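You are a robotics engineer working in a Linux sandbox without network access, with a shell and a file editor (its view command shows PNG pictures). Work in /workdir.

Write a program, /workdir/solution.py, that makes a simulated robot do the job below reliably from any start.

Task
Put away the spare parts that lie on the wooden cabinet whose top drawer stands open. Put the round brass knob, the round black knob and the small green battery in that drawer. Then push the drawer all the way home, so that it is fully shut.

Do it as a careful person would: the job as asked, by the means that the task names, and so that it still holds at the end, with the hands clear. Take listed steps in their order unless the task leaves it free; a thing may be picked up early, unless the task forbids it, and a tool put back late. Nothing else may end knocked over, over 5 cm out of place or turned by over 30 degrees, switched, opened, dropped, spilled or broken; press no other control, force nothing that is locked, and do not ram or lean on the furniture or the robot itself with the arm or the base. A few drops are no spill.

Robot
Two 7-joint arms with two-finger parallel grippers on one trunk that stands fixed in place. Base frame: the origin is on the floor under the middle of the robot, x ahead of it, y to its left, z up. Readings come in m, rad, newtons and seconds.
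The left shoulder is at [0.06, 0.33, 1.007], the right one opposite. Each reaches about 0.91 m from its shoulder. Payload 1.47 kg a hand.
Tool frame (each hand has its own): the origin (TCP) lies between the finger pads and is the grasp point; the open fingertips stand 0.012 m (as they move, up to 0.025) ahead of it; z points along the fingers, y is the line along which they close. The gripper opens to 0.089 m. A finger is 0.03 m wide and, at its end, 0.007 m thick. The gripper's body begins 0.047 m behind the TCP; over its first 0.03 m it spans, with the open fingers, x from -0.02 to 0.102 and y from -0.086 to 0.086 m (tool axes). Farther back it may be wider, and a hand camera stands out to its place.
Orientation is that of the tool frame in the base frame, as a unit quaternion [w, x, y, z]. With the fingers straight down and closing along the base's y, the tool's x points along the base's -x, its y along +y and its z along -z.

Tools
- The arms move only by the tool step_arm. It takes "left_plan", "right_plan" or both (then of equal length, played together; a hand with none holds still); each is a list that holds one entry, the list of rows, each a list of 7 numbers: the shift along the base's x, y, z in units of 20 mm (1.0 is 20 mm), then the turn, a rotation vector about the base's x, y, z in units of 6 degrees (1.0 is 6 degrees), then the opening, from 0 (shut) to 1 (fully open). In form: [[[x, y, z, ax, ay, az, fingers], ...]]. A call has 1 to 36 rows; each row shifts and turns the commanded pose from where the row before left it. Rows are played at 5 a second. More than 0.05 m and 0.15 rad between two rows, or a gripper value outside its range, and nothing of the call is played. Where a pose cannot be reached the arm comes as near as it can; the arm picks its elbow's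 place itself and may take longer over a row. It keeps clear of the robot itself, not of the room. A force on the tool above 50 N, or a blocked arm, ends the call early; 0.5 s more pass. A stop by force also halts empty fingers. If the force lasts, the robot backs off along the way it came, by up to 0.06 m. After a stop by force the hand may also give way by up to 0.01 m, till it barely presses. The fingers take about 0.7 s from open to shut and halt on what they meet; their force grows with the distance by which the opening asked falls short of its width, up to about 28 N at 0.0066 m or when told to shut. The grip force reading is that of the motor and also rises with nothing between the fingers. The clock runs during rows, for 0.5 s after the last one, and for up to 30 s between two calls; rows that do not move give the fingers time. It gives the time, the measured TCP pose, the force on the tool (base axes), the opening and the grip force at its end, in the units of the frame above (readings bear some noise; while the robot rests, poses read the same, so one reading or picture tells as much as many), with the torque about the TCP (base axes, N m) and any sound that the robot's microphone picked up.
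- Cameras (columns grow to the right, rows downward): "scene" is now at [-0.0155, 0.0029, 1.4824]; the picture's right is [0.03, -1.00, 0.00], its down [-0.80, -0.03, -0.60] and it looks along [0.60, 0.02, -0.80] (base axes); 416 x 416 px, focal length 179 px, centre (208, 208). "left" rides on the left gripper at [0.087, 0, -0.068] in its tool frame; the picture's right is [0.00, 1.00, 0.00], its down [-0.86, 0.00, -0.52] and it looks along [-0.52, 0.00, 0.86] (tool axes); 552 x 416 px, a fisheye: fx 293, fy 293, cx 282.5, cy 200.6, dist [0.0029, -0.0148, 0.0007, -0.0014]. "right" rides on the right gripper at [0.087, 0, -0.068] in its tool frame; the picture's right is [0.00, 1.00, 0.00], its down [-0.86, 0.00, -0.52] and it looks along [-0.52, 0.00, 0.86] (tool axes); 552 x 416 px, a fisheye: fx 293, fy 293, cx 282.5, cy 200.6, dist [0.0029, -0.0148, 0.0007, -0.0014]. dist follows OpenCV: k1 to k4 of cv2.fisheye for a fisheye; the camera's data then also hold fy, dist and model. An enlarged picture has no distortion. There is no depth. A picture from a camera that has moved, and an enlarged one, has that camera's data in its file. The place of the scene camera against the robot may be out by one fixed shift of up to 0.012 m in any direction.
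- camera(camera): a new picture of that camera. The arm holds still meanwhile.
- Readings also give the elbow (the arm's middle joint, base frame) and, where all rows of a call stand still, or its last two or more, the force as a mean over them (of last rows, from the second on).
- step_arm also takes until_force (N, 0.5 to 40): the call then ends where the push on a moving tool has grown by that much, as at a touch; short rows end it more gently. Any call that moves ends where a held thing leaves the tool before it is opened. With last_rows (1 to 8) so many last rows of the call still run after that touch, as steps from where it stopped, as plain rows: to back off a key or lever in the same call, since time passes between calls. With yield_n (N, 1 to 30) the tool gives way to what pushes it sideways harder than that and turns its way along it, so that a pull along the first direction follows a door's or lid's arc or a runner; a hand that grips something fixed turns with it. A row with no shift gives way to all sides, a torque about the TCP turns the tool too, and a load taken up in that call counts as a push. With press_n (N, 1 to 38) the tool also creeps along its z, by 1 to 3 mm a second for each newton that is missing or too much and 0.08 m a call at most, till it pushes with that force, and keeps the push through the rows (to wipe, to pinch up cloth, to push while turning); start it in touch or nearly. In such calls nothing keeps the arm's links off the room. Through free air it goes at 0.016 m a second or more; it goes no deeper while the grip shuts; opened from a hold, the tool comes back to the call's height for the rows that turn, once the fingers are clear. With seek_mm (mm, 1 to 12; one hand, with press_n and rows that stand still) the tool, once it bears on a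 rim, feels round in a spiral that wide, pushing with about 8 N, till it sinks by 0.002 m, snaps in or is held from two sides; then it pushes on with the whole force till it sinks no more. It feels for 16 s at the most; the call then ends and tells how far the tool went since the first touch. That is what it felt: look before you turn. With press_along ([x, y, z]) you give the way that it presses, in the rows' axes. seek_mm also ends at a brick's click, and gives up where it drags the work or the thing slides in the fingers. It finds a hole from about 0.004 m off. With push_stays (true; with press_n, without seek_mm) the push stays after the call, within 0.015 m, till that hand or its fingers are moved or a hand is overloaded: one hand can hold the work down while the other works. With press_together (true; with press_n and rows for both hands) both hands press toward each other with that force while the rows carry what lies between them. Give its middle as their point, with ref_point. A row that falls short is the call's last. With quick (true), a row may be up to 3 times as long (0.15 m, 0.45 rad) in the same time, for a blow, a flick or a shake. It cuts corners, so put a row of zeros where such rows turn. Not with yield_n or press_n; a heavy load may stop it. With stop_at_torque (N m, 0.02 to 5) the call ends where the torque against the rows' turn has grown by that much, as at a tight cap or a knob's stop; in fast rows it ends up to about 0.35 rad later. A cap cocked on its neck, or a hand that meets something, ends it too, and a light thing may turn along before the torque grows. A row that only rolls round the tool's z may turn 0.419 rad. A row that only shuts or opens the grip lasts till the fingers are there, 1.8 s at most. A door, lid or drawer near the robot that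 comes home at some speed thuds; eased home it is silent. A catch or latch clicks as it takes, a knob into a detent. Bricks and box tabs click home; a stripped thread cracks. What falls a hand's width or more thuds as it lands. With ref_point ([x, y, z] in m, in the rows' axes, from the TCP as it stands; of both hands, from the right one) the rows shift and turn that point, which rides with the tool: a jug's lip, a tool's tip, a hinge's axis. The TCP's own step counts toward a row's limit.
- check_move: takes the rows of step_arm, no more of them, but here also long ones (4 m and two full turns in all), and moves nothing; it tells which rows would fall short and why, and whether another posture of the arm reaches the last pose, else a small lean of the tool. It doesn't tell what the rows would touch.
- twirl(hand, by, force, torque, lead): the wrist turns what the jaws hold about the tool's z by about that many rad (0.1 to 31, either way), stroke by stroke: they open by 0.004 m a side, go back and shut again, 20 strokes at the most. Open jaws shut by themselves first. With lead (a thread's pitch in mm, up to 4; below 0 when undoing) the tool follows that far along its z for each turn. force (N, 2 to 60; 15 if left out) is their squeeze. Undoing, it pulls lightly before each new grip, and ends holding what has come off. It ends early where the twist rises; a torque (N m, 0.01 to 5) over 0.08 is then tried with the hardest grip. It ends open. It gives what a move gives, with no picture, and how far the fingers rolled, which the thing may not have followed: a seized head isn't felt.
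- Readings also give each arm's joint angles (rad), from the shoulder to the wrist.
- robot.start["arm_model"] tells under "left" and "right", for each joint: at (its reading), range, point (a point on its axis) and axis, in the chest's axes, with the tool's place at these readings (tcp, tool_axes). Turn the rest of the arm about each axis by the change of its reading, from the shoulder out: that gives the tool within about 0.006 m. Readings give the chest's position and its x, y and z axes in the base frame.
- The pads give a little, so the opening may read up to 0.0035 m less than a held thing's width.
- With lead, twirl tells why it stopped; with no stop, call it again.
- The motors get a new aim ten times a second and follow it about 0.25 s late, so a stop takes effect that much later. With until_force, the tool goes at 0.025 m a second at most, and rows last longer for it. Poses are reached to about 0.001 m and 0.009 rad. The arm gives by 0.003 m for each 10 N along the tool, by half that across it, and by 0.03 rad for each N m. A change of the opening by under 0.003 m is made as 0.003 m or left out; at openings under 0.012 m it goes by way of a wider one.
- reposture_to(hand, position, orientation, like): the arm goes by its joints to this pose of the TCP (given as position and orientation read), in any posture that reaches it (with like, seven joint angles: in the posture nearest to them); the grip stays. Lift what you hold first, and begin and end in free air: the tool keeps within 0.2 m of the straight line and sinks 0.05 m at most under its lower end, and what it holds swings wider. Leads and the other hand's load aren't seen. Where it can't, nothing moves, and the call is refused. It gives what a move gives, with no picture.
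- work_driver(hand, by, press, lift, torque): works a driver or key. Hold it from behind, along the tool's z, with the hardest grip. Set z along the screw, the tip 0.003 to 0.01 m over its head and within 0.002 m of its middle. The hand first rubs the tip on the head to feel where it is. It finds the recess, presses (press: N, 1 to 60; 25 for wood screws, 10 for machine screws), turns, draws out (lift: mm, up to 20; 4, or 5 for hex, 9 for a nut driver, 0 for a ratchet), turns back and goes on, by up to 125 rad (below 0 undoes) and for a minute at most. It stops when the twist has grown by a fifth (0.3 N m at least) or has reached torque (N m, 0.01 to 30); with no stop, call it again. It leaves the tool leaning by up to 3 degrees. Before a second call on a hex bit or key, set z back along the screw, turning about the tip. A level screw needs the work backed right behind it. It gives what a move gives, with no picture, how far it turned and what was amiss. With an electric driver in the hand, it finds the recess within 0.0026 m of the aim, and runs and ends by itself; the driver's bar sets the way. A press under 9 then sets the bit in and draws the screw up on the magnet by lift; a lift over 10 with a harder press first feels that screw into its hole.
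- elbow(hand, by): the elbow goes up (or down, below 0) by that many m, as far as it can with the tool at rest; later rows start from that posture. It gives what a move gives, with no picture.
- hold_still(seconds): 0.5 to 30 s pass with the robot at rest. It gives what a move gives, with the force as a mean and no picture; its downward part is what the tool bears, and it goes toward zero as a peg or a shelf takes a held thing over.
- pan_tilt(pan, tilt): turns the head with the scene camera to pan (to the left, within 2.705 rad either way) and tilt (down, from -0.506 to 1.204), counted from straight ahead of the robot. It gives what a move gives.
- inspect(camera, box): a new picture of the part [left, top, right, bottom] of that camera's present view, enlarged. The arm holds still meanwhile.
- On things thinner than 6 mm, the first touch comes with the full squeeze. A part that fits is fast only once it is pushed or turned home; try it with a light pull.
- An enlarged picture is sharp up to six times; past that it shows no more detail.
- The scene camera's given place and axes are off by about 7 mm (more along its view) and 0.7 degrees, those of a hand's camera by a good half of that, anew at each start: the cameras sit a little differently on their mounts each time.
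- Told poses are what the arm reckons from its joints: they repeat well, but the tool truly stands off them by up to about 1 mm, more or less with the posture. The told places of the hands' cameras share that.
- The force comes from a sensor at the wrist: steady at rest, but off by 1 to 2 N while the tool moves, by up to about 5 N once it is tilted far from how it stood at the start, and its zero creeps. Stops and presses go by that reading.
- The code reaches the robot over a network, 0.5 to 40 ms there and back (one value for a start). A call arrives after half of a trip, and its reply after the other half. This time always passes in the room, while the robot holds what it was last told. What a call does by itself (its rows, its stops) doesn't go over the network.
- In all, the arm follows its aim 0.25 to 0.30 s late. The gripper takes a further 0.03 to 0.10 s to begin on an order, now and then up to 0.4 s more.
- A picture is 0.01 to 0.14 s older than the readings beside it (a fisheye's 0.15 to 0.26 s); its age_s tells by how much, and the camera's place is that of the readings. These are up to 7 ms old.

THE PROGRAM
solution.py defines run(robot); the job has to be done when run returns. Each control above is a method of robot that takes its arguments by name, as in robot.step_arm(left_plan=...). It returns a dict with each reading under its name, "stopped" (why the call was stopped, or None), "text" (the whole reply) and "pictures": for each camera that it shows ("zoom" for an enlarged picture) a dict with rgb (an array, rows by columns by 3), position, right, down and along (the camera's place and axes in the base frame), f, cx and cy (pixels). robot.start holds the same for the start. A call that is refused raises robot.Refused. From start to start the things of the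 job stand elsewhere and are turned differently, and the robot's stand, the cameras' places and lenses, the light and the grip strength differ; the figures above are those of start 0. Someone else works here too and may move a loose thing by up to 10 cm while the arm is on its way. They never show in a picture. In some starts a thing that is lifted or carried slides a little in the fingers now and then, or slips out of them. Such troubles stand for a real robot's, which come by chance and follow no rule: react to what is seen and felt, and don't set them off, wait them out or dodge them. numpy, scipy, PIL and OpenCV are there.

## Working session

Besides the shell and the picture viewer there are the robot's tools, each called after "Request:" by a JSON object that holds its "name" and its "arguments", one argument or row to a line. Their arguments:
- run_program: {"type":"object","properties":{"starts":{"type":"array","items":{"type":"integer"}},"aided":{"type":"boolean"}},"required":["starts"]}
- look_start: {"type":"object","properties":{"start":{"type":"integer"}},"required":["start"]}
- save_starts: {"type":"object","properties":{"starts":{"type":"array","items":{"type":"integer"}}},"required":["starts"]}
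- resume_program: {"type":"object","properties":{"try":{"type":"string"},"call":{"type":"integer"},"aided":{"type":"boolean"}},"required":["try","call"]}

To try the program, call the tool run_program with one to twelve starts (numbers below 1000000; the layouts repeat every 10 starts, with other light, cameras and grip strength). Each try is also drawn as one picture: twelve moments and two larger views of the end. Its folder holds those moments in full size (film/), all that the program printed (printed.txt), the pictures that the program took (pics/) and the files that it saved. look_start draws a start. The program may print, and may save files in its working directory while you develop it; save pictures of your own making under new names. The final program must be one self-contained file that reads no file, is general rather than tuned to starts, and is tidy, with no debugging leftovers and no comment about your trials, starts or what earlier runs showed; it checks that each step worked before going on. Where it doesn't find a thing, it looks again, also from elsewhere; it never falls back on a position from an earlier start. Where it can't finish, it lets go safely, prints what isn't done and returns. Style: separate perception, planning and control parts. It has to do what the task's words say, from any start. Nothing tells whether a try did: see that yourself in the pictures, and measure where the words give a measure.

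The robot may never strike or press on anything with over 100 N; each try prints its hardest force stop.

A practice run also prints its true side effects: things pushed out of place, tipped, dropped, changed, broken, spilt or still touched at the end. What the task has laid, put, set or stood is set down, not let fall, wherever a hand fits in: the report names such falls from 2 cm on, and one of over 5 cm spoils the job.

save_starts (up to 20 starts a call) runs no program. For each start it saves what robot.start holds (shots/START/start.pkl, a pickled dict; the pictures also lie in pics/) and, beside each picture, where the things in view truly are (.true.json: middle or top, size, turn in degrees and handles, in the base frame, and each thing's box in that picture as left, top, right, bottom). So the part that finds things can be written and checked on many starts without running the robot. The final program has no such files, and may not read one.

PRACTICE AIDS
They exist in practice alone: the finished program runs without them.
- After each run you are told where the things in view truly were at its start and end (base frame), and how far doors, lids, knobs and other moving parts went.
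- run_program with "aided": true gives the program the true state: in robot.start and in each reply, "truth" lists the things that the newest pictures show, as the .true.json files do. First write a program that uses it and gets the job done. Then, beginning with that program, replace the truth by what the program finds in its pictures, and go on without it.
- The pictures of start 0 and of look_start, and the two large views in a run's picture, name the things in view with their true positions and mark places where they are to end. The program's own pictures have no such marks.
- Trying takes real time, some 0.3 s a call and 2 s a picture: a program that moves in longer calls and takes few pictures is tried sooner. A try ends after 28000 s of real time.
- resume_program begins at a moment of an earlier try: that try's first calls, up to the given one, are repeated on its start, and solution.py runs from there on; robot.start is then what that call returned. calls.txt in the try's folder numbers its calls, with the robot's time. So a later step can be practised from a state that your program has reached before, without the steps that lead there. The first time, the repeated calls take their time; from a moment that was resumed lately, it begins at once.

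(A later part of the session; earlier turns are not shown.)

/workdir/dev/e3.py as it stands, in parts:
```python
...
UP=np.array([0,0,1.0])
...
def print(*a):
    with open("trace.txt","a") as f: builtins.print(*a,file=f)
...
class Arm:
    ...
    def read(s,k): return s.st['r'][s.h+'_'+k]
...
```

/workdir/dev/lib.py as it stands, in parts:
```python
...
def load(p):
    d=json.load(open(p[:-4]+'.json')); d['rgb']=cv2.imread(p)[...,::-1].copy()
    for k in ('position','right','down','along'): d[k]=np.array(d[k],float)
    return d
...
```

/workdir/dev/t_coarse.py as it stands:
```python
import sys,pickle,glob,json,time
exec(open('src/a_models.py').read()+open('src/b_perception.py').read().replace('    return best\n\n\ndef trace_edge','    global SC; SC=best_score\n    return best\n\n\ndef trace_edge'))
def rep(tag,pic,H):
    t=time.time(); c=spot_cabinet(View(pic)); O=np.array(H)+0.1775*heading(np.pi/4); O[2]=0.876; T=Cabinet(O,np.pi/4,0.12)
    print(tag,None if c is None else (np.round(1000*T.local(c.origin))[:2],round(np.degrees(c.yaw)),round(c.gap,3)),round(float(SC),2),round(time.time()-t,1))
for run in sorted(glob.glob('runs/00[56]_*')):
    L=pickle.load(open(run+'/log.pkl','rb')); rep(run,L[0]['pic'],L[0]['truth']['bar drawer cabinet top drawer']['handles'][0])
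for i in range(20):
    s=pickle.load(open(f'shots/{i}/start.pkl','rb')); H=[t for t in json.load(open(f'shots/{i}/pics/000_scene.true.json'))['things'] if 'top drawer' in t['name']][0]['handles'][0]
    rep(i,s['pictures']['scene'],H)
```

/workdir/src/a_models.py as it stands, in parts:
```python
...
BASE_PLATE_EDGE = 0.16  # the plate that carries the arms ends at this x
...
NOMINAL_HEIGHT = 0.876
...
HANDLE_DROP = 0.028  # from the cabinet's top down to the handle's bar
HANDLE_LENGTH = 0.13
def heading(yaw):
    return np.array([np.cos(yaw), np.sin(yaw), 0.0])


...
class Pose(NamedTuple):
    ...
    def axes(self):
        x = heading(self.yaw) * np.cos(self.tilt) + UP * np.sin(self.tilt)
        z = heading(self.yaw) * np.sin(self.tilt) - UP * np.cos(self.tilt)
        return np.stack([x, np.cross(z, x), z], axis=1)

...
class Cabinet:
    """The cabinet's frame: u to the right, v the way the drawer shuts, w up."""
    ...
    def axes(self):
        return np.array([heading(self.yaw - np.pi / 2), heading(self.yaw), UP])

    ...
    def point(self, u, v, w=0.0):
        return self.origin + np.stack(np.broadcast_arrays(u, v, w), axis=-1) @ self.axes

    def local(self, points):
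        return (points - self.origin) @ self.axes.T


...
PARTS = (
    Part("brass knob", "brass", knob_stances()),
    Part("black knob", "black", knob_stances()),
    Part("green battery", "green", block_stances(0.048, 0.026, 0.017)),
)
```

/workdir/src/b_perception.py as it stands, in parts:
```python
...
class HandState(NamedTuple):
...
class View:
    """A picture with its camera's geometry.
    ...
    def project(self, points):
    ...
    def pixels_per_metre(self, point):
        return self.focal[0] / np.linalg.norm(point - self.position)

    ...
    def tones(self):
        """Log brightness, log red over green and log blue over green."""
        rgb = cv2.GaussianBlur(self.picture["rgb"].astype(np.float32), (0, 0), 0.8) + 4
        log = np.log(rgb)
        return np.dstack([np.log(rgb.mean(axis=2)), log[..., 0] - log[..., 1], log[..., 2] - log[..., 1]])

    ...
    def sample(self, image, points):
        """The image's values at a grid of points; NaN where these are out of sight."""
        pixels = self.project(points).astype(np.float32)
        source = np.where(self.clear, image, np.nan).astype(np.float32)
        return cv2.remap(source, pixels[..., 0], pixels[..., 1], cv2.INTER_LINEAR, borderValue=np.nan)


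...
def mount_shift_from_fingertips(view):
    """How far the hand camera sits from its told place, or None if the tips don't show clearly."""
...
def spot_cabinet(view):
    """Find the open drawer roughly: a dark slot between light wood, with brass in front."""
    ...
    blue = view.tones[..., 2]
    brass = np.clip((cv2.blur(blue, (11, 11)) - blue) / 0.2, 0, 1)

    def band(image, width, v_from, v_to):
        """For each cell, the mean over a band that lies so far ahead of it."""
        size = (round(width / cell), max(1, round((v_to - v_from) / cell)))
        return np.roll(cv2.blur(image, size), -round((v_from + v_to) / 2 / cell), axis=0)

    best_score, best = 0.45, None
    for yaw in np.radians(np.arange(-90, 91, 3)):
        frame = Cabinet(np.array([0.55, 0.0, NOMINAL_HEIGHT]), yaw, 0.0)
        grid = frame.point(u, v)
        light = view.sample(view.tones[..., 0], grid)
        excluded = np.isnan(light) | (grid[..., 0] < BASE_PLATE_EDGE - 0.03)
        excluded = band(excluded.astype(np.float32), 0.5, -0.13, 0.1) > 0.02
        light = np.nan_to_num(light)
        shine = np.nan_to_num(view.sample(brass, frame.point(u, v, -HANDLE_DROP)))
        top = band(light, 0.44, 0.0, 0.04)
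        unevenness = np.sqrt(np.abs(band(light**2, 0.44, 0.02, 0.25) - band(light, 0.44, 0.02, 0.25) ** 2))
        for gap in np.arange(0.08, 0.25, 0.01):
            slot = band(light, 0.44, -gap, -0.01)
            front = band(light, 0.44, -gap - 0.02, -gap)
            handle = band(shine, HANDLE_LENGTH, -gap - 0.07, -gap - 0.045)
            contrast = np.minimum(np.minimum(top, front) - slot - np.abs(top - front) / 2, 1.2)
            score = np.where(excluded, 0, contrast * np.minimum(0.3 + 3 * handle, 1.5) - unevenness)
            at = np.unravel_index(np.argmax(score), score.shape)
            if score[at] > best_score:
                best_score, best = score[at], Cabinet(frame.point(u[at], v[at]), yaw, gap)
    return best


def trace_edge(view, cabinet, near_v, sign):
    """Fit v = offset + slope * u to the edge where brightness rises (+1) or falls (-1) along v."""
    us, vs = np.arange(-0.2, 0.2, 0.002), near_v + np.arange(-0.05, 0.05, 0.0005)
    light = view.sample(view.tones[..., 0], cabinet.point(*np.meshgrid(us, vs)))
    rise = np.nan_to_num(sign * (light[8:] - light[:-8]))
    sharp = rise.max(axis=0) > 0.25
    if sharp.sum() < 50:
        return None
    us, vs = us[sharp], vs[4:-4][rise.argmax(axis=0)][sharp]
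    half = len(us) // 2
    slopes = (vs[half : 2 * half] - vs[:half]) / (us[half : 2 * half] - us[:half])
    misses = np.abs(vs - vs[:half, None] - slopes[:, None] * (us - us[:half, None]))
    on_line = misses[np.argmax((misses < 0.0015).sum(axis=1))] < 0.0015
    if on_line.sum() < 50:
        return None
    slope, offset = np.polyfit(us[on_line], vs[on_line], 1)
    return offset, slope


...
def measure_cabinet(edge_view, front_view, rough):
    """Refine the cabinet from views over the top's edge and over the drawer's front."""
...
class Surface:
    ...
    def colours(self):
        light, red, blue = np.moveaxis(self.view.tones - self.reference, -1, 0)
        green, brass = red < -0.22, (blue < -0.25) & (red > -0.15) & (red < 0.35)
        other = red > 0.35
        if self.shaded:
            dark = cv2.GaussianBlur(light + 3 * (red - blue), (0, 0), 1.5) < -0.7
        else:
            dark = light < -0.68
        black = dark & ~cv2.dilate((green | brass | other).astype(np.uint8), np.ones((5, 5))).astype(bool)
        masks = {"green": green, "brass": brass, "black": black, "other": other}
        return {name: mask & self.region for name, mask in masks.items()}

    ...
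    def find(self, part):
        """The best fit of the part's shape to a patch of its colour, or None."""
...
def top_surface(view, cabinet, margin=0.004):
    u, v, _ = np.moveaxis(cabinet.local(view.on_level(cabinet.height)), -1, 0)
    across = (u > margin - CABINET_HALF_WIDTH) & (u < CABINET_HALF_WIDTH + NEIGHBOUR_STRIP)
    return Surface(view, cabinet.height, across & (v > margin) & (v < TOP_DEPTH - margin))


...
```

View /workdir/dev/o.png

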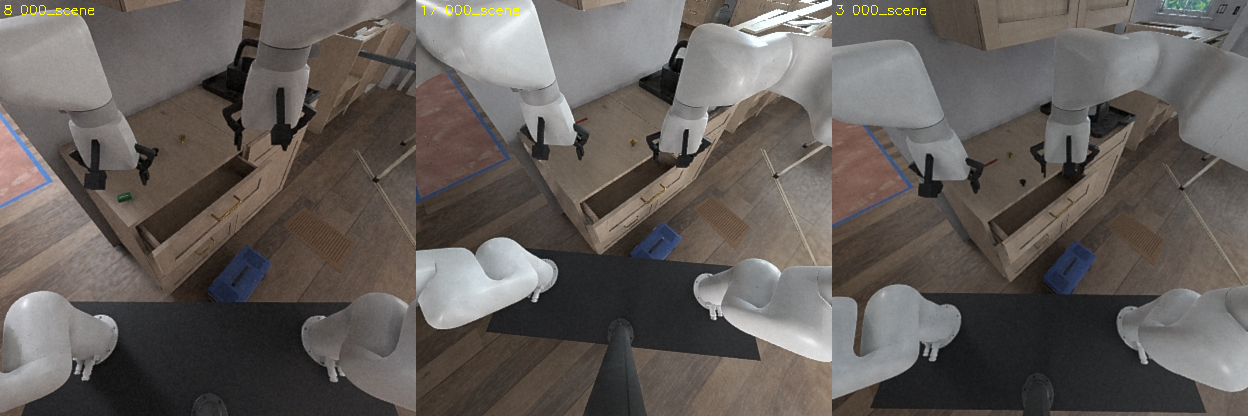

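```bash
cd /workdir && python3 - <<'EOF'
s=open('src/b_perception.py').read()
old=s[s.index('    best_score, best = 0.45, None'):s.index('def trace_edge')]
new='''    best_score, best = 0.45, None
    for yaw in np.radians(np.arange(-90, 91, 3)):
        frame = Cabinet(np.array([0.55, 0.0, NOMINAL_HEIGHT]), yaw, 0.0)
        grid = frame.point(u, v)
        light = view.sample(view.tones[..., 0], grid)
        barred = np.isnan(light) | (grid[..., 0] < BASE_PLATE_EDGE - 0.03) | (np.abs(v) > 0.68)
        barred, light = barred.astype(np.float32), np.nan_to_num(light)
        shine = np.nan_to_num(view.sample(brass, frame.point(u, v, -HANDLE_DROP)))
        top = band(light, 0.44, 0.0, 0.04)
        unevenness = np.sqrt(np.abs(band(light**2, 0.44, 0.02, 0.25) - band(light, 0.44, 0.02, 0.25) ** 2))
        for gap in np.arange(0.08, 0.25, 0.01):
            slot = band(light, 0.44, -gap, -0.01)
            front = band(light, 0.44, -gap - 0.02, -gap)
            handle = band(shine, HANDLE_LENGTH, -gap - 0.07, -gap - 0.045)
            contrast = np.minimum(np.minimum(top, front) - slot - np.abs(top - front) / 2, 1.2)
            score = contrast * np.minimum(0.3 + 3 * handle, 1.5) - unevenness
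            score[band(barred, 0.44, -gap - 0.03, 0.1) > 0.002] = 0
            at = np.unravel_index(np.argmax(score), score.shape)
            if score[at] > best_score:
                best_score, best = score[at], Cabinet(frame.point(u[at], v[at]), yaw, gap)
    return best


'''
s=s.replace(old,new)
open('src/b_perception.py','w').write(s)
EOF
python3 dev/t_coarse.py
```

```text
runs/005_start0 (array([-9.,  0.]), 45, np.float64(0.11)) 0.97 2.0
runs/005_start3 (array([-2.,  7.]), 48, np.float64(0.11)) 0.8 2.0
runs/006_start1 (array([ 1., -4.]), 45, np.float64(0.11)) 0.85 1.6
runs/006_start2 (array([-19.,   6.]), 45, np.float64(0.12)) 0.95 1.8
runs/006_start4 (array([-4., -4.]), 45, np.float64(0.11)) 1.15 1.8
runs/006_start5 (array([ 6., -4.]), 45, np.float64(0.11)) 0.92 1.7
runs/006_start6 (array([ 16., -10.]), 45, np.float64(0.11)) 0.87 1.7
runs/006_start7 (array([  0., -18.]), 42, np.float64(0.11)) 1.19 1.8
runs/006_start8 (array([ 6., -5.]), 45, np.float64(0.11)) 0.94 1.9
runs/006_start9 (array([  6., -14.]), 45, np.float64(0.11)) 0.92 1.8
0 (array([-4.,  0.]), 45, np.float64(0.11)) 1.05 1.8
1 (array([-8., -6.]), 48, np.float64(0.11)) 0.73 1.7
2 (array([-24.,  -2.]), 48, np.float64(0.11)) 0.92 1.8
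3 (array([ 6., 10.]), 45, np.float64(0.11)) 0.61 1.8
4 (array([-4., -4.]), 45, np.float64(0.11)) 1.11 1.7
5 (array([ 6., -4.]), 45, np.float64(0.11)) 0.82 1.6
6 (array([ 11., -10.]), 45, np.float64(0.11)) 0.9 1.8
7 (array([ -4., -14.]), 45, np.float64(0.11)) 1.02 1.8
8 (array([ 6., -5.]), 45, np.float64(0.11)) 0.69 1.7
9 (array([11., -9.]), 45, np.float64(0.11)) 0.9 1.8
10 (array([  6., -25.]), 45, np.float64(0.11)) 0.94 1.8
11 (array([16.,  1.]), 45, np.float64(0.11)) 1.07 1.7
12 (array([11.,  1.]), 45, np.float64(0.11)) 0.96 1.7
13 (array([16.,  0.]), 45, np.float64(0.12)) 0.99 1.7
14 (array([-24.,  -2.]), 48, np.float64(0.11)) 0.65 1.7
15 (array([ 1., -9.]), 45, np.float64(0.11)) 0.81 1.8
16 (array([-4.,  0.]), 45, np.float64(0.11)) 0.61 1.7
17 (array([-44.,   2.]), 48, np.float64(0.11)) 0.65 1.5
18 (array([ 1., -5.]), 45, np.float64(0.11)) 0.9 1.7
19 (array([  6., -14.]), 45, np.float64(0.11)) 0.58 1.8
```

```bash
cd /workdir && cat > dev/common.py <<'EOF'
import sys,pickle,glob,json,time
exec(open('/workdir/src/a_models.py').read()+open('/workdir/src/b_perception.py').read())
np.set_printoptions(suppress=True,linewidth=200)
def hand_of(e):
    h=e['cam']
    if h=='scene': return None
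    r=e['read']; q=r[h+'_orientation']
    return HandState(np.array(r[h+'_position']),Rotation.from_quat([*q[1:],q[0]]).as_matrix(),r[h+'_width'])
def view_of(e,shift=None):
    return View(e['pic'],hand_of(e),shift if e['cam']!='scene' else None)
def true_cab(L):
    H=L[0]['truth']['bar drawer cabinet top drawer']['handles'][0]
    O=np.array(H)+0.1775*heading(np.pi/4); O[2]=0.876
    return Cabinet(O,np.pi/4,0.1175)
RUNS=sorted(glob.glob('/workdir/runs/00[56]_*'))
NAMES={'cabinet knob':PARTS[0],'black knob':PARTS[1],'fresh battery':PARTS[2]}
EOF
cat > dev/t_fine.py <<'EOF'
exec(open('dev/common.py').read())
for run in RUNS:
    L=pickle.load(open(run+'/log.pkl','rb')); T=true_cab(L); E={e['tag']:e for e in L}
    rough=spot_cabinet(view_of(L[0]))
    sh={h:[] for h in ('left','right')}
    for e in L:
        if e['cam']!='scene' and e['tag'].split()[0] in ('look','pre','edge'):
            s=mount_shift_from_fingertips(view_of(e))
            if s is not None: sh[e['cam']].append((e['tag'][:4],np.round(1000*s,1)))
    print(run[-10:],{h:[(t,s.tolist()) for t,s in sh[h]] for h in sh})
    for shift in (None,np.median([s for t,s in sh['right']],axis=0)/1000 if sh['right'] else None):
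        c=measure_cabinet(view_of(E['edge'],shift),view_of(E['front'],shift),rough)
        print('    ',None if c is None else (np.round(1000*T.local(c.origin),1),round(np.degrees(c.yaw),1),round(1000*c.gap,1),round(1000*c.handle_offset,1),np.round(1000*(T.local(c.handle)-T.local(T.handle)),1)))
EOF
python3 dev/t_fine.py
```

```text
005_start0 {'left': [('look', [-2.1, -1.8, -3.5]), ('pre ', [-2.8, -2.2, -2.9]), ('look', [-2.0, -1.9, -3.4]), ('pre ', [-2.3, -2.1, -3.2]), ('look', [-2.0, -2.1, -3.1]), ('pre ', [-2.3, -2.3, -2.9])], 'right': []}
     (array([ 2.2, -5.8,  0. ]), np.float64(45.4), np.float64(121.0), np.float64(56.0), array([ 3.4, -5.3,  0. ]))
     (array([ 2.2, -5.8,  0. ]), np.float64(45.4), np.float64(121.0), np.float64(56.0), array([ 3.4, -5.3,  0. ]))
005_start3 {'left': [('look', [0.7, -0.3, 4.7]), ('pre ', [0.1, -0.5, 5.3])], 'right': []}
     (array([ 5.5, -1.6,  0. ]), np.float64(45.1), np.float64(120.8), np.float64(54.0), array([5.7, 1.1, 0. ]))
     (array([ 5.5, -1.6,  0. ]), np.float64(45.1), np.float64(120.8), np.float64(54.0), array([5.7, 1.1, 0. ]))
006_start1 {'left': [('look', [-4.6, 2.1, 4.9]), ('pre ', [-5.2, 2.1, 5.4])], 'right': [('look', [-1.1, -0.3, -0.7]), ('pre ', [-1.0, -0.7, 0.1])]}
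     (array([0.2, 0.5, 0. ]), np.float64(45.0), np.float64(120.8), np.float64(55.0), array([0.2, 2.2, 0. ]))
     (array([-0.3, -0.5,  0. ]), np.float64(45.0), np.float64(120.9), np.float64(55.0), array([-0.3,  1.1,  0. ]))
006_start2 {'left': [('look', [-3.1, 0.4, -0.6]), ('pre ', [-3.8, 0.1, -0.0]), ('pre ', [-3.6, 0.0, -0.3])], 'right': []}
     (array([-3.8,  0.4,  0. ]), np.float64(45.1), np.float64(121.6), np.float64(54.0), array([-3.5,  2.3,  0. ]))
     (array([-3.8,  0.4,  0. ]), np.float64(45.1), np.float64(121.6), np.float64(54.0), array([-3.5,  2.3,  0. ]))
006_start4 {'left': [('pre ', [2.0, 2.6, 1.6]), ('pre ', [1.5, 2.0, 1.8])], 'right': []}
     (array([-2.3, -2. ,  0. ]), np.float64(45.2), np.float64(125.0), np.float64(53.0), array([-1.7, -2.5,  0. ]))
     (array([-2.3, -2. ,  0. ]), np.float64(45.2), np.float64(125.0), np.float64(53.0), array([-1.7, -2.5,  0. ]))
006_start5 {'left': [], 'right': [('edge', [-2.9, 3.1, -3.9]), ('pre ', [-3.8, 3.2, -3.5]), ('look', [-3.4, 3.8, -4.5])]}
     (array([-4.3,  4.5,  0. ]), np.float64(45.2), np.float64(123.3), np.float64(54.0), array([-3.6,  4.7,  0. ]))
     (array([-1.3, -0.5,  0. ]), np.float64(45.2), np.float64(123.0), np.float64(54.0), array([-0.5, -0. ,  0. ]))
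006_start6 {'left': [('look', [1.9, 0.8, 0.6]), ('pre ', [1.6, 0.4, 0.9])], 'right': []}
     (array([ 4.7, -0.7,  0. ]), np.float64(44.6), np.float64(124.2), np.float64(54.0), array([ 3.3, -1.4,  0. ]))
     (array([ 4.7, -0.7,  0. ]), np.float64(44.6), np.float64(124.2), np.float64(54.0), array([ 3.3, -1.4,  0. ]))
006_start7 {'left': [('pre ', [-5.8, -0.2, 8.6]), ('pre ', [-6.1, -0.1, 9.2]), ('look', [-6.1, 0.1, 9.0]), ('pre ', [-6.6, -0.8, 9.5])], 'right': [('edge', [-6.6, 0.5, 5.8])]}
     (array([-5.3,  1.2,  0. ]), np.float64(45.4), np.float64(116.7), np.float64(55.5), array([-4.2,  6.6,  0. ]))
     (array([-4.9, -0.8,  0. ]), np.float64(45.4), np.float64(118.5), np.float64(54.0), array([-3.8,  4.2,  0. ]))
006_start8 {'left': [('look', [-0.2, 1.5, 2.8]), ('look', [-0.1, 1.9, 2.5]), ('pre ', [-0.1, 1.4, 2.7]), ('pre ', [-0.8, 1.0, 3.3])], 'right': []}
     (array([2.5, 0.6, 0. ]), np.float64(44.9), np.float64(122.1), np.float64(55.0), array([2.1, 0.9, 0. ]))
     (array([2.5, 0.6, 0. ]), np.float64(44.9), np.float64(122.1), np.float64(55.0), array([2.1, 0.9, 0. ]))
006_start9 {'left': [('look', [3.5, -2.0, 0.3]), ('pre ', [2.4, -1.8, 0.8])], 'right': []}
     (array([1., 2., 0.]), np.float64(45.4), np.float64(120.1), np.float64(55.0), array([2.1, 4.4, 0. ]))
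     (array([1., 2., 0.]), np.float64(45.4), np.float64(120.1), np.float64(55.0), array([2.1, 4.4, 0. ]))
```

```bash
cd /workdir && cat > dev/t_parts.py <<'EOF'
exec(open('dev/common.py').read())
for run in RUNS:
    L=pickle.load(open(run+'/log.pkl','rb')); T=true_cab(L)
    sh={h:[] for h in ('left','right')}
    for e in L:
        if e['cam']!='scene' and e['tag'].split()[0] in ('look','pre','edge'):
            s=mount_shift_from_fingertips(view_of(e))
            if s is not None: sh[e['cam']].append(s)
    sh={h:np.median(s,axis=0) if s else None for h,s in sh.items()}
    print(run[-10:])
    for i,e in enumerate(L):
        k=e['tag'].split()[0]
        if k in ('look','pre','at'):
            name=e['tag'].split(' ',1)[1]; tr=e['truth'][name]; part=NAMES[name]; out=[]
            for shift in (None,sh[e['cam']]):
                t=time.time(); v=view_of(e,shift); f=top_surface(v,T).find(part); t=time.time()-t
                if f is None: out.append('None'); continue
                d=f.position-np.array(tr['centre']); d[2]=0
                x=heading(np.arctan2(v.hand.axes[0,1],-v.hand.axes[1,1])); y=np.cross(UP,x)
                out.append(f"{1000*d@x:5.1f} {1000*d@y:5.1f} st{part.stances.index(f.stance)} q{f.quality:.2f} yaw{np.degrees(f.yaw):5.0f}")
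            print(f"  {i:2d} {e['cam'][0]} {e['tag']:20s}",' | '.join(out),f"true z {tr['centre'][2]:.3f} yaw {tr.get('yaw')} t{t:.1f}")
EOF
python3 dev/t_parts.py
```

```text
005_start0
   5 l look black knob        3.1  -1.0 st1 q0.86 yaw    0 |  -0.3   1.8 st1 q0.86 yaw    0 true z 0.892 yaw -170.0 t0.1
   6 l pre black knob       -13.2 -46.4 st2 q0.85 yaw   24 | -17.5 -44.2 st2 q0.84 yaw   22 true z 0.892 yaw -172.0 t0.1
   7 l look black knob        1.9  -4.4 st1 q0.94 yaw    0 |  -1.3  -1.8 st1 q0.96 yaw    0 true z 0.892 yaw 88.0 t0.1
   8 l pre black knob         4.6  -1.9 st1 q0.93 yaw    0 |   0.8   0.2 st1 q0.93 yaw    0 true z 0.892 yaw 88.0 t0.1
   9 l at black knob          7.4  -2.6 st1 q0.89 yaw    0 |   2.8  -0.6 st1 q0.85 yaw    0 true z 0.892 yaw 88.0 t0.2
  13 l look cabinet knob      1.9  -3.0 st0 q0.95 yaw    0 |  -1.5  -0.9 st0 q0.96 yaw    0 true z 0.892 yaw 101.0 t0.1
  14 l pre cabinet knob       4.9  -3.4 st0 q0.89 yaw    0 |   0.1  -1.3 st0 q0.93 yaw    0 true z 0.892 yaw 101.0 t0.1
  15 l at cabinet knob        2.0  -3.0 st2 q0.87 yaw   19 |   0.6  -0.5 st0 q0.91 yaw    0 true z 0.892 yaw 101.0 t0.1
  19 l look fresh battery     1.1  -1.3 st0 q0.93 yaw  120 |  -2.3   0.9 st0 q0.95 yaw  120 true z 0.884 yaw -60.0 t0.2
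  20 l pre fresh battery      0.6  -2.0 st0 q0.84 yaw  122 |   0.3   0.7 st0 q0.89 yaw  120 true z 0.884 yaw -60.0 t0.2
  21 l at fresh battery       2.6  -1.5 st0 q0.76 yaw  114 |  -2.9   0.5 st0 q0.83 yaw  116 true z 0.884 yaw -60.0 t0.2
005_start3
   5 l look black knob       -2.8   3.1 st1 q0.85 yaw    0 |   0.0   2.9 st1 q0.85 yaw    0 true z 0.892 yaw 163.0 t0.1
   6 l pre black knob       None | None true z 0.889 yaw -179.0 t0.1
   7 l look black knob        0.0  -2.9 st2 q0.71 yaw  294 |   2.7  -2.4 st2 q0.72 yaw  294 true z 0.889 yaw -179.0 t0.1
   8 l pre black knob         0.2  -3.9 st2 q0.66 yaw  294 |   4.0  -2.8 st2 q0.70 yaw  294 true z 0.889 yaw -179.0 t0.1
   9 l at black knob         -1.6  -1.9 st2 q0.70 yaw  339 |   4.9  -2.5 st2 q0.75 yaw  298 true z 0.889 yaw -179.0 t0.2
  13 l look cabinet knob     -1.0  -0.7 st0 q0.95 yaw    0 |   1.7  -0.3 st0 q0.97 yaw    0 true z 0.892 yaw 66.0 t0.1
  14 l pre cabinet knob      -4.2  -0.9 st0 q0.95 yaw    0 |  -0.9  -0.5 st0 q0.97 yaw    0 true z 0.892 yaw 66.0 t0.1
  15 l at cabinet knob       -5.7   1.3 st0 q0.90 yaw    0 |  -1.1   1.6 st0 q0.96 yaw    0 true z 0.892 yaw 66.0 t0.1
  19 l look fresh battery    -2.2  -0.2 st0 q0.96 yaw  111 |   0.5   0.2 st0 q0.96 yaw  111 true z 0.884 yaw -70.0 t0.2
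  20 l pre fresh battery     -6.1   0.4 st0 q0.96 yaw  109 |  -3.5   0.8 st0 q0.92 yaw  109 true z 0.884 yaw -70.0 t0.2
  21 l at fresh battery      -7.3  -0.0 st0 q0.96 yaw  111 |  -2.3  -0.1 st0 q0.93 yaw  111 true z 0.884 yaw -70.0 t0.3
006_start1
   5 l look black knob        0.0   3.1 st0 q0.87 yaw    0 |  -2.5   1.6 st1 q0.86 yaw    0 true z 0.892 yaw -49.0 t0.1
   6 l pre black knob        -1.9   2.1 st0 q0.90 yaw    0 |  -2.7  -0.0 st0 q0.94 yaw    0 true z 0.892 yaw -49.0 t0.1
   7 l at black knob         -1.5   3.3 st0 q0.80 yaw    0 |  -0.2   1.0 st0 q0.86 yaw    0 true z 0.892 yaw -49.0 t0.1
  11 r look cabinet knob      1.6  -0.3 st0 q0.97 yaw    0 |   0.6   0.1 st0 q0.97 yaw    0 true z 0.892 yaw 108.0 t0.1
  12 r pre cabinet knob      -0.0  -1.5 st0 q0.98 yaw    0 |  -1.1  -1.0 st0 q0.98 yaw    0 true z 0.892 yaw 108.0 t0.1
  13 r at cabinet knob       -1.3  -1.0 st0 q0.97 yaw    0 |  -2.3  -0.6 st0 q0.97 yaw    0 true z 0.892 yaw 108.0 t0.1
  17 l look fresh battery     0.4   4.1 st0 q0.96 yaw   43 |  -1.5   2.0 st0 q0.95 yaw   43 true z 0.884 yaw 44.0 t0.2
  18 l pre fresh battery      0.3   2.5 st0 q0.96 yaw   43 |  -1.2   0.3 st0 q0.90 yaw   43 true z 0.884 yaw 44.0 t0.2
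  19 l at fresh battery      -0.6   2.3 st0 q0.93 yaw   43 |   0.6  -0.5 st0 q0.80 yaw   47 true z 0.884 yaw 44.0 t0.3
006_start2
   5 l look black knob        2.7   2.7 st1 q0.85 yaw    0 |  -0.6   2.5 st1 q0.85 yaw    0 true z 0.892 yaw -122.0 t0.1
   6 l pre black knob       None | None true z 0.889 yaw -76.0 t0.1
   7 l look black knob        2.7   5.2 st2 q0.73 yaw   55 |  -0.7   5.0 st2 q0.73 yaw   54 true z 0.889 yaw -76.0 t0.1
   8 l pre black knob         5.2   4.1 st2 q0.70 yaw   58 |   1.4   3.9 st2 q0.72 yaw  330 true z 0.889 yaw -76.0 t0.1
   9 l at black knob         22.8  -1.1 st0 q0.64 yaw    0 |  19.4  -1.3 st0 q0.64 yaw    0 true z 0.889 yaw -76.0 t0.1
  13 r look cabinet knob     -0.4   1.5 st0 q0.97 yaw    0 |  -0.4   1.5 st0 q0.97 yaw    0 true z 0.892 yaw -35.0 t0.1
  14 r pre cabinet knob      -0.8   3.1 st0 q0.95 yaw    0 |  -0.8   3.1 st0 q0.95 yaw    0 true z 0.892 yaw -35.0 t0.1
  15 r at cabinet knob       -0.9   1.7 st0 q0.94 yaw    0 |  -0.9   1.7 st0 q0.94 yaw    0 true z 0.892 yaw -35.0 t0.1
  19 l look fresh battery     3.3   0.1 st0 q0.96 yaw   26 |  -0.1  -0.1 st0 q0.95 yaw   26 true z 0.884 yaw 25.0 t0.1
  20 l pre fresh battery      4.7   1.1 st0 q0.90 yaw   26 |  -1.0   0.9 st0 q0.90 yaw   26 true z 0.884 yaw 25.0 t0.2
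  21 l at fresh battery       1.5   0.4 st0 q0.87 yaw   24 |  -2.4   0.2 st0 q0.89 yaw   24 true z 0.884 yaw 25.0 t0.2
006_start4
   5 l look black knob       -2.5   3.1 st0 q0.91 yaw    0 |  -0.2   0.8 st0 q0.91 yaw    0 true z 0.892 yaw 78.0 t0.1
   6 l pre black knob         5.7 -34.9 st0 q0.91 yaw    0 |   8.6 -37.3 st0 q0.90 yaw    0 true z 0.893 yaw 78.0 t0.1
   7 l look black knob       -3.9   5.9 st2 q0.79 yaw   83 |  -1.5   3.4 st2 q0.79 yaw   83 true z 0.889 yaw 54.0 t0.1
   8 l pre black knob        -2.4   7.6 st2 q0.77 yaw   73 |   0.5   5.2 st2 q0.78 yaw   73 true z 0.889 yaw 54.0 t0.1
   9 l at black knob          0.5   7.9 st1 q0.72 yaw    0 |   7.2   2.7 st2 q0.72 yaw  345 true z 0.889 yaw 54.0 t0.1
  13 r look cabinet knob     -7.5  -0.6 st1 q0.93 yaw    0 |  -7.5  -0.6 st1 q0.93 yaw    0 true z 0.892 yaw 143.0 t0.1
  14 r pre cabinet knob      -8.9  -0.6 st0 q0.96 yaw    0 |  -8.9  -0.6 st0 q0.96 yaw    0 true z 0.892 yaw 143.0 t0.1
  15 r at cabinet knob       -5.6  -1.0 st0 q0.92 yaw    0 |  -5.6  -1.0 st0 q0.92 yaw    0 true z 0.892 yaw 143.0 t0.1
  19 l look fresh battery    -3.5   3.5 st0 q0.96 yaw   66 |  -1.1   1.1 st0 q0.96 yaw   66 true z 0.884 yaw -113.0 t0.1
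  20 l pre fresh battery     -4.0   2.0 st0 q0.93 yaw   66 |   0.3  -0.4 st0 q0.90 yaw   66 true z 0.884 yaw -113.0 t0.2
  21 l at fresh battery      -4.6   2.1 st0 q0.93 yaw   66 |   0.2  -0.7 st0 q0.91 yaw   68 true z 0.884 yaw -113.0 t0.2
006_start5
   5 r look black knob        4.3   3.5 st1 q0.88 yaw    0 |  -0.5   0.3 st1 q0.88 yaw    0 true z 0.892 yaw 22.0 t0.1
   6 r pre black knob         1.0   3.9 st2 q0.80 yaw   24 |  -4.9   0.8 st2 q0.81 yaw   24 true z 0.892 yaw 22.0 t0.1
   7 r at black knob          4.0   2.6 st2 q0.76 yaw   86 |  -2.6  -0.5 st2 q0.79 yaw   83 true z 0.892 yaw 22.0 t0.1
  11 r look cabinet knob      3.6   3.9 st0 q0.94 yaw    0 |  -1.2   0.7 st0 q0.96 yaw    0 true z 0.892 yaw -162.0 t0.1
  12 r pre cabinet knob       3.6   3.0 st0 q0.95 yaw    0 |  -0.8  -0.1 st0 q0.97 yaw    0 true z 0.892 yaw -162.0 t0.1
  13 r at cabinet knob        4.7   3.6 st0 q0.91 yaw    0 |  -0.9   0.4 st0 q0.95 yaw    0 true z 0.892 yaw -162.0 t0.1
  17 l look fresh battery     3.0  -0.1 st0 q0.97 yaw  114 |   3.0  -0.1 st0 q0.97 yaw  114 true z 0.884 yaw 113.0 t0.1
  18 l pre fresh battery      3.7  -0.1 st0 q0.93 yaw  114 |   3.7  -0.1 st0 q0.93 yaw  114 true z 0.884 yaw 113.0 t0.2
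  19 l at fresh battery       4.3  -1.0 st0 q0.92 yaw  114 |   4.3  -1.0 st0 q0.92 yaw  114 true z 0.884 yaw 113.0 t0.2
006_start6
   5 l look black knob       -2.9   1.5 st1 q0.92 yaw    0 |  -1.0   0.9 st1 q0.92 yaw    0 true z 0.892 yaw -42.0 t0.1
   6 l pre black knob        -6.2   1.3 st2 q0.87 yaw   30 |  -3.9   0.7 st2 q0.87 yaw   28 true z 0.892 yaw -42.0 t0.1
   7 l at black knob         -4.1   0.9 st2 q0.78 yaw  161 |  -2.1   0.4 st2 q0.78 yaw  161 true z 0.892 yaw -42.0 t0.1
  11 r look cabinet knob     -3.2  -4.8 st0 q0.95 yaw    0 |  -3.2  -4.8 st0 q0.95 yaw    0 true z 0.892 yaw 151.0 t0.1
  12 r pre cabinet knob      -2.9  -3.3 st0 q0.64 yaw    0 |  -2.9  -3.3 st0 q0.64 yaw    0 true z 0.892 yaw 151.0 t0.1
  13 r at cabinet knob       -2.3  -4.0 st0 q0.45 yaw    0 |  -2.3  -4.0 st0 q0.45 yaw    0 true z 0.892 yaw 151.0 t0.1
  17 l look fresh battery    -3.3   1.9 st0 q0.95 yaw   84 |  -1.4   1.4 st0 q0.95 yaw   84 true z 0.884 yaw 84.0 t0.1
  18 l pre fresh battery     -5.4   0.5 st0 q0.92 yaw   84 |  -3.1  -0.1 st0 q0.91 yaw   84 true z 0.884 yaw 84.0 t0.2
  19 l at fresh battery      -3.1   0.5 st0 q0.92 yaw   84 |   0.7  -0.0 st0 q0.90 yaw   84 true z 0.884 yaw 84.0 t0.2
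006_start7
   5 l look black knob       -0.1   2.4 st0 q0.93 yaw    0 |  -1.3   1.9 st0 q0.92 yaw    0 true z 0.892 yaw 67.0 t0.1
   6 l pre black knob        -0.1  -0.4 st0 q0.88 yaw    0 |  -0.7  -0.2 st0 q0.92 yaw    0 true z 0.892 yaw 67.0 t0.1
   7 l at black knob         -2.8  -0.5 st0 q0.81 yaw    0 |   1.2  -0.4 st0 q0.85 yaw    0 true z 0.892 yaw 67.0 t0.1
  11 l look cabinet knob      0.2  -0.0 st0 q0.89 yaw    0 |  -0.9   0.2 st0 q0.97 yaw    0 true z 0.892 yaw 117.0 t0.1
  12 l pre cabinet knob      -0.7  -0.9 st0 q0.88 yaw    0 |  -1.3  -0.7 st0 q0.95 yaw    0 true z 0.892 yaw 117.0 t0.1
  13 l at cabinet knob       -1.7  -0.8 st0 q0.87 yaw    0 |  -3.2  -0.2 st2 q0.90 yaw   19 true z 0.892 yaw 117.0 t0.1
  17 l look fresh battery    -0.1   0.8 st0 q0.93 yaw   73 |  -1.2   0.9 st0 q0.95 yaw   73 true z 0.884 yaw -108.0 t0.1
  18 l pre fresh battery     -1.6  -2.0 st0 q0.95 yaw   73 |  -2.3  -1.8 st0 q0.89 yaw   71 true z 0.884 yaw -108.0 t0.2
  19 l at fresh battery      -2.4  -1.2 st0 q0.91 yaw   73 |   2.2  -0.9 st0 q0.81 yaw   69 true z 0.884 yaw -108.0 t0.3
006_start8
   5 l look black knob        1.1   0.9 st0 q0.93 yaw    0 |   2.2  -0.5 st0 q0.92 yaw    0 true z 0.892 yaw 0.0 t0.1
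   6 l pre black knob        -3.4   2.3 st0 q0.92 yaw    0 |  -1.8   0.9 st0 q0.93 yaw    0 true z 0.892 yaw 0.0 t0.1
   7 l at black knob         -2.8   1.4 st0 q0.78 yaw    0 |  -2.3  -0.1 st2 q0.79 yaw   30 true z 0.892 yaw 0.0 t0.1
  11 l look cabinet knob     -0.8  -0.4 st0 q0.97 yaw    0 |   0.3  -1.8 st0 q0.98 yaw    0 true z 0.892 yaw -139.0 t0.1
  12 l pre cabinet knob      -0.7   2.5 st0 q0.97 yaw    0 |   0.7   1.0 st0 q0.97 yaw    0 true z 0.892 yaw -139.0 t0.1
  13 l at cabinet knob       -2.4  -0.2 st0 q0.98 yaw    0 |  -0.4  -1.6 st0 q0.96 yaw    0 true z 0.892 yaw -139.0 t0.1
  17 l look fresh battery    -1.7   2.9 st0 q0.97 yaw  112 |  -0.6   1.4 st0 q0.95 yaw  112 true z 0.884 yaw 113.0 t0.1
  18 l pre fresh battery     -2.0   1.2 st0 q0.94 yaw  111 |  -1.0  -0.2 st0 q0.92 yaw  113 true z 0.884 yaw 113.0 t0.2
  19 l at fresh battery      -2.5   1.8 st0 q0.97 yaw  114 |  -0.3   0.3 st0 q0.94 yaw  114 true z 0.884 yaw 113.0 t0.2
006_start9
   5 l look black knob       -4.3  -2.5 st1 q0.92 yaw    0 |  -1.5  -0.7 st1 q0.91 yaw    0 true z 0.892 yaw 20.0 t0.1
   6 l pre black knob        -7.3  -0.4 st2 q0.89 yaw   17 |  -4.0   1.4 st2 q0.89 yaw   19 true z 0.892 yaw 20.0 t0.1
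   7 l at black knob         -2.5  -1.2 st0 q0.84 yaw    0 |   1.0   0.3 st0 q0.84 yaw    0 true z 0.892 yaw 20.0 t0.1
  11 r look cabinet knob      1.5  -2.8 st0 q0.97 yaw    0 |   1.5  -2.8 st0 q0.97 yaw    0 true z 0.892 yaw -32.0 t0.1
  12 r pre cabinet knob     -25.2  36.9 st0 q0.95 yaw    0 | -25.2  36.9 st0 q0.95 yaw    0 true z 0.892 yaw -22.0 t0.1
  13 r look cabinet knob     -2.0   1.2 st2 q0.93 yaw  146 |  -2.0   1.2 st2 q0.93 yaw  146 true z 0.889 yaw -1.0 t0.1
  14 r pre cabinet knob      -1.6   0.9 st2 q0.91 yaw  146 |  -1.6   0.9 st2 q0.91 yaw  146 true z 0.889 yaw -1.0 t0.1
  15 r at cabinet knob       -2.1   2.1 st2 q0.90 yaw  146 |  -2.1   2.1 st2 q0.90 yaw  146 true z 0.889 yaw -1.0 t0.1
  19 r look cabinet knob      0.1   3.1 st2 q0.49 yaw  133 |   0.1   3.1 st2 q0.49 yaw  133 true z 0.889 yaw -149.0 t0.1
  20 r pre cabinet knob     None | None true z 0.889 yaw -149.0 t0.1
  21 r at cabinet knob      None | None true z 0.889 yaw -149.0 t0.0
  25 r look cabinet knob    None | None true z 0.745 yaw 92.0 t0.0
  26 r pre cabinet knob     None | None true z 0.745 yaw 92.0 t0.1
  27 r at cabinet knob      None | None true z 0.745 yaw 92.0 t0.1
  31 l look fresh battery    -4.2  -2.6 st0 q0.95 yaw   79 |  -1.4  -0.7 st0 q0.95 yaw   79 true z 0.884 yaw 79.0 t0.1
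  32 l pre fresh battery     -4.6  -1.1 st0 q0.95 yaw   79 |  -1.3   0.8 st0 q0.94 yaw   79 true z 0.884 yaw 79.0 t0.2
  33 l at fresh battery      -3.4  -0.9 st0 q0.91 yaw   77 |   0.1   1.0 st0 q0.89 yaw   77 true z 0.884 yaw 79.0 t0.2
```

```bash
cd /workdir && cat > dev/t_vis.py <<'EOF'
exec(open('dev/common.py').read())
def shifts(L):
    sh={h:[] for h in ('left','right')}
    for e in L:
        if e['cam']!='scene' and e['tag'].split()[0] in ('look','pre','edge'):
            s=mount_shift_from_fingertips(view_of(e))
            if s is not None: sh[e['cam']].append(s)
    return {h:np.median(s,axis=0) if s else None for h,s in sh.items()}
def tile(v,S,part,f,centre,label,size=150):
    c=v.project(np.array(centre)); r=int(0.035*v.pixels_per_metre(np.array(centre))); k=size/(2*r)
    M=np.float32([[k,0,-k*(c[0]-r)],[0,k,-k*(c[1]-r)]])
    rgb=v.picture['rgb'][...,::-1].astype(np.float32); rgb=np.clip(255*(rgb/np.exp(S.reference[0])*0.6)**0.7,0,255).astype(np.uint8)
    im=cv2.warpAffine(rgb,M,(size,size),flags=cv2.INTER_CUBIC)
    m=cv2.warpAffine(S.colours[part.colour].astype(np.uint8)*255,M,(size,size),flags=cv2.INTER_NEAREST); m=np.dstack([m//2]*3)
    if f is not None:
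        T=Rotation.from_rotvec(f.yaw*UP).as_matrix()
        for p in f.stance.pieces:
            o=v.project(f.position+p@T.T)@M[:,:2].T+M[:,2]; cv2.polylines(m,[cv2.convexHull(o.astype(np.int32))],True,(0,255,0),1)
        cv2.putText(m,f"st{part.stances.index(f.stance)} q{f.quality:.2f}",(2,12),0,0.4,(0,255,255),1)
    cv2.putText(im,label,(2,12),0,0.4,(0,255,255),1)
    return np.vstack([im,m])
def save(out,n):
    while len(out)%n: out.append(np.zeros_like(out[0]))
    cv2.imwrite('dev/o.png',np.vstack([np.hstack(out[i:i+n]) for i in range(0,len(out),n)]))
if __name__=='__main__':
    out=[]
    for run in RUNS:
        L=pickle.load(open(run+'/log.pkl','rb')); T=true_cab(L); sh=shifts(L)
        for i,e in enumerate(L):
            k=e['tag'].split()[0]
            if k in sys.argv[2].split(',') and sys.argv[1] in e['tag']:
                name=e['tag'].split(' ',1)[1]; tr=e['truth'][name]; part=NAMES[name]
                v=view_of(e,sh[e['cam']]); S=top_surface(v,T); f=S.find(part)
                out.append(tile(v,S,part,f,tr['centre'] if f is None else f.position+0.015*UP,f"{run[-1]} {i} {k}"))
    save(out,10)
EOF
python3 dev/t_vis.py black look,pre
```

```text
(no output)
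```

View /workdir/dev/o.png

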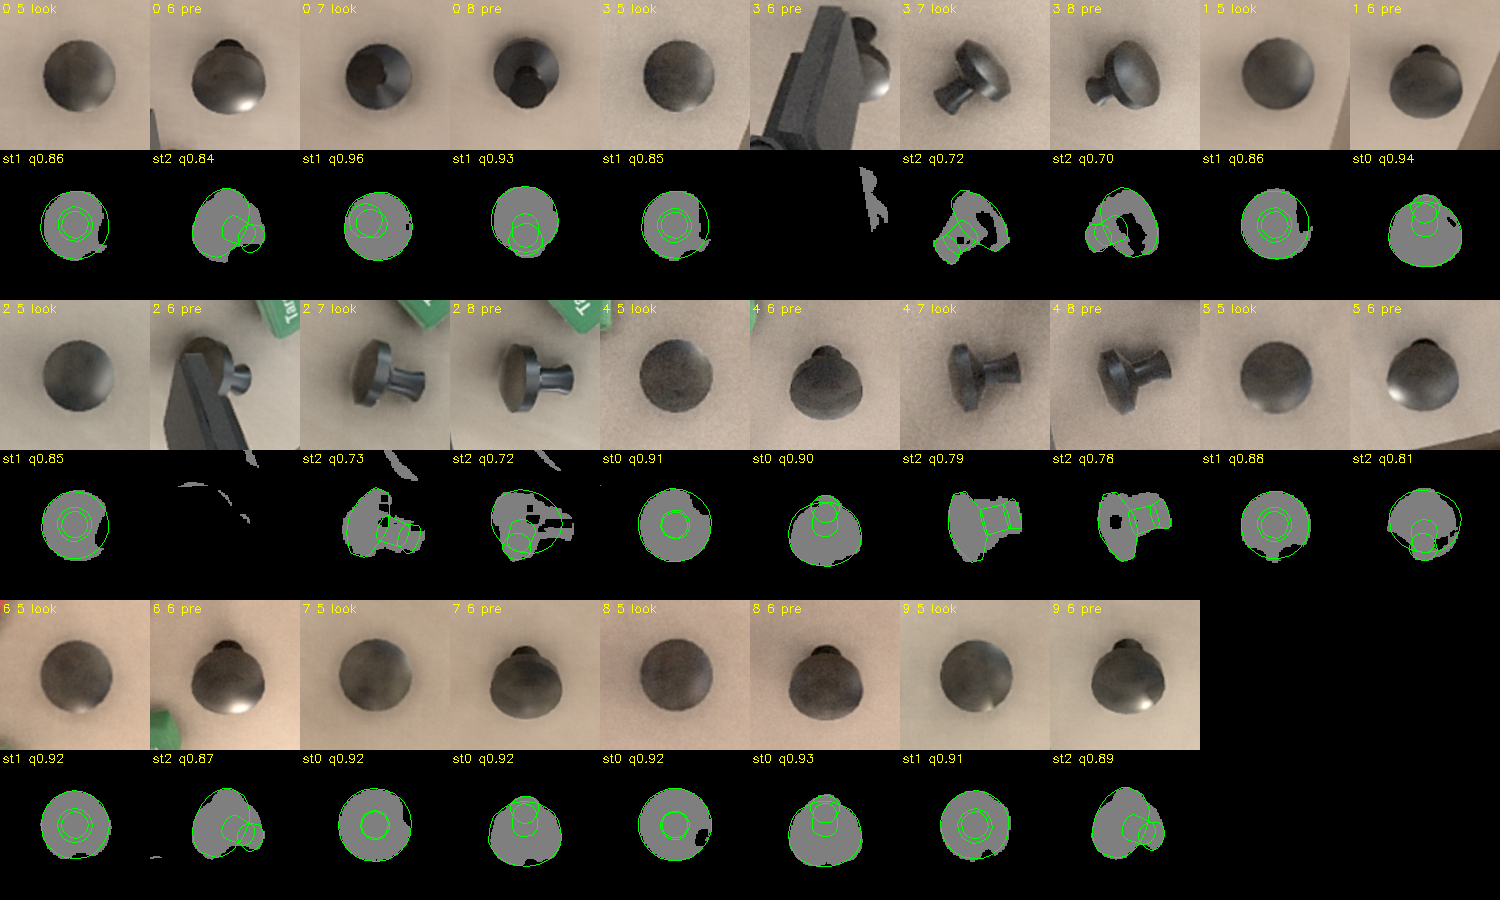

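```bash
cd /workdir && python3 - <<'EOF'
import json
for i in range(10):
    T=json.load(open(f'shots/{i}/pics/000_scene.true.json'))['things']
    print(i,[(t['name'],t.get('size')) for t in T if 'knob' in t['name'] or 'batt' in t['name'] or 'pencil' in t['name']])
s=open('src/b_perception.py').read()
old=s[s.index('        if self.shaded:\n'):s.index('        black = dark')]
new='''        dark = 3 * (red - blue) - np.abs(light) < -0.75
        if self.shaded:
            dark = cv2.GaussianBlur(light + 3 * (red - blue), (0, 0), 1.5) < -0.7
'''
s=s.replace(old,new)
open('src/b_perception.py','w').write(s)
EOF
python3 dev/t_vis.py black look,pre
```

```text
0 [('cabinet knob', [0.032, 0.032, 0.032]), ('fresh battery', [0.048, 0.026, 0.017]), ('black knob', [0.032, 0.032, 0.032]), ('flat pencil', [0.17, 0.014, 0.007])]
1 [('cabinet knob', [0.032, 0.032, 0.032]), ('fresh battery', [0.048, 0.026, 0.017]), ('black knob', [0.032, 0.032, 0.032])]
2 [('cabinet knob', [0.032, 0.032, 0.032]), ('fresh battery', [0.048, 0.026, 0.017]), ('black knob', [0.032, 0.032, 0.032])]
3 [('cabinet knob', [0.032, 0.032, 0.032]), ('fresh battery', [0.048, 0.026, 0.017]), ('black knob', [0.032, 0.032, 0.032])]
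4 [('cabinet knob', [0.032, 0.032, 0.032]), ('fresh battery', [0.048, 0.026, 0.017]), ('black knob', [0.032, 0.032, 0.032])]
5 [('cabinet knob', [0.032, 0.032, 0.032]), ('fresh battery', [0.048, 0.026, 0.017]), ('black knob', [0.032, 0.032, 0.032]), ('flat pencil', [0.17, 0.014, 0.007])]
6 [('cabinet knob', [0.032, 0.032, 0.032]), ('fresh battery', [0.048, 0.026, 0.017]), ('black knob', [0.032, 0.032, 0.032])]
7 [('cabinet knob', [0.032, 0.032, 0.032]), ('fresh battery', [0.048, 0.026, 0.017]), ('black knob', [0.032, 0.032, 0.032]), ('flat pencil', [0.17, 0.014, 0.007])]
8 [('cabinet knob', [0.032, 0.032, 0.032]), ('fresh battery', [0.048, 0.026, 0.017]), ('black knob', [0.032, 0.032, 0.032]), ('flat pencil', [0.17, 0.014, 0.007])]
9 [('cabinet knob', [0.032, 0.032, 0.032]), ('fresh battery', [0.048, 0.026, 0.017]), ('black knob', [0.032, 0.032, 0.032]), ('flat pencil', [0.17, 0.014, 0.007])]
```

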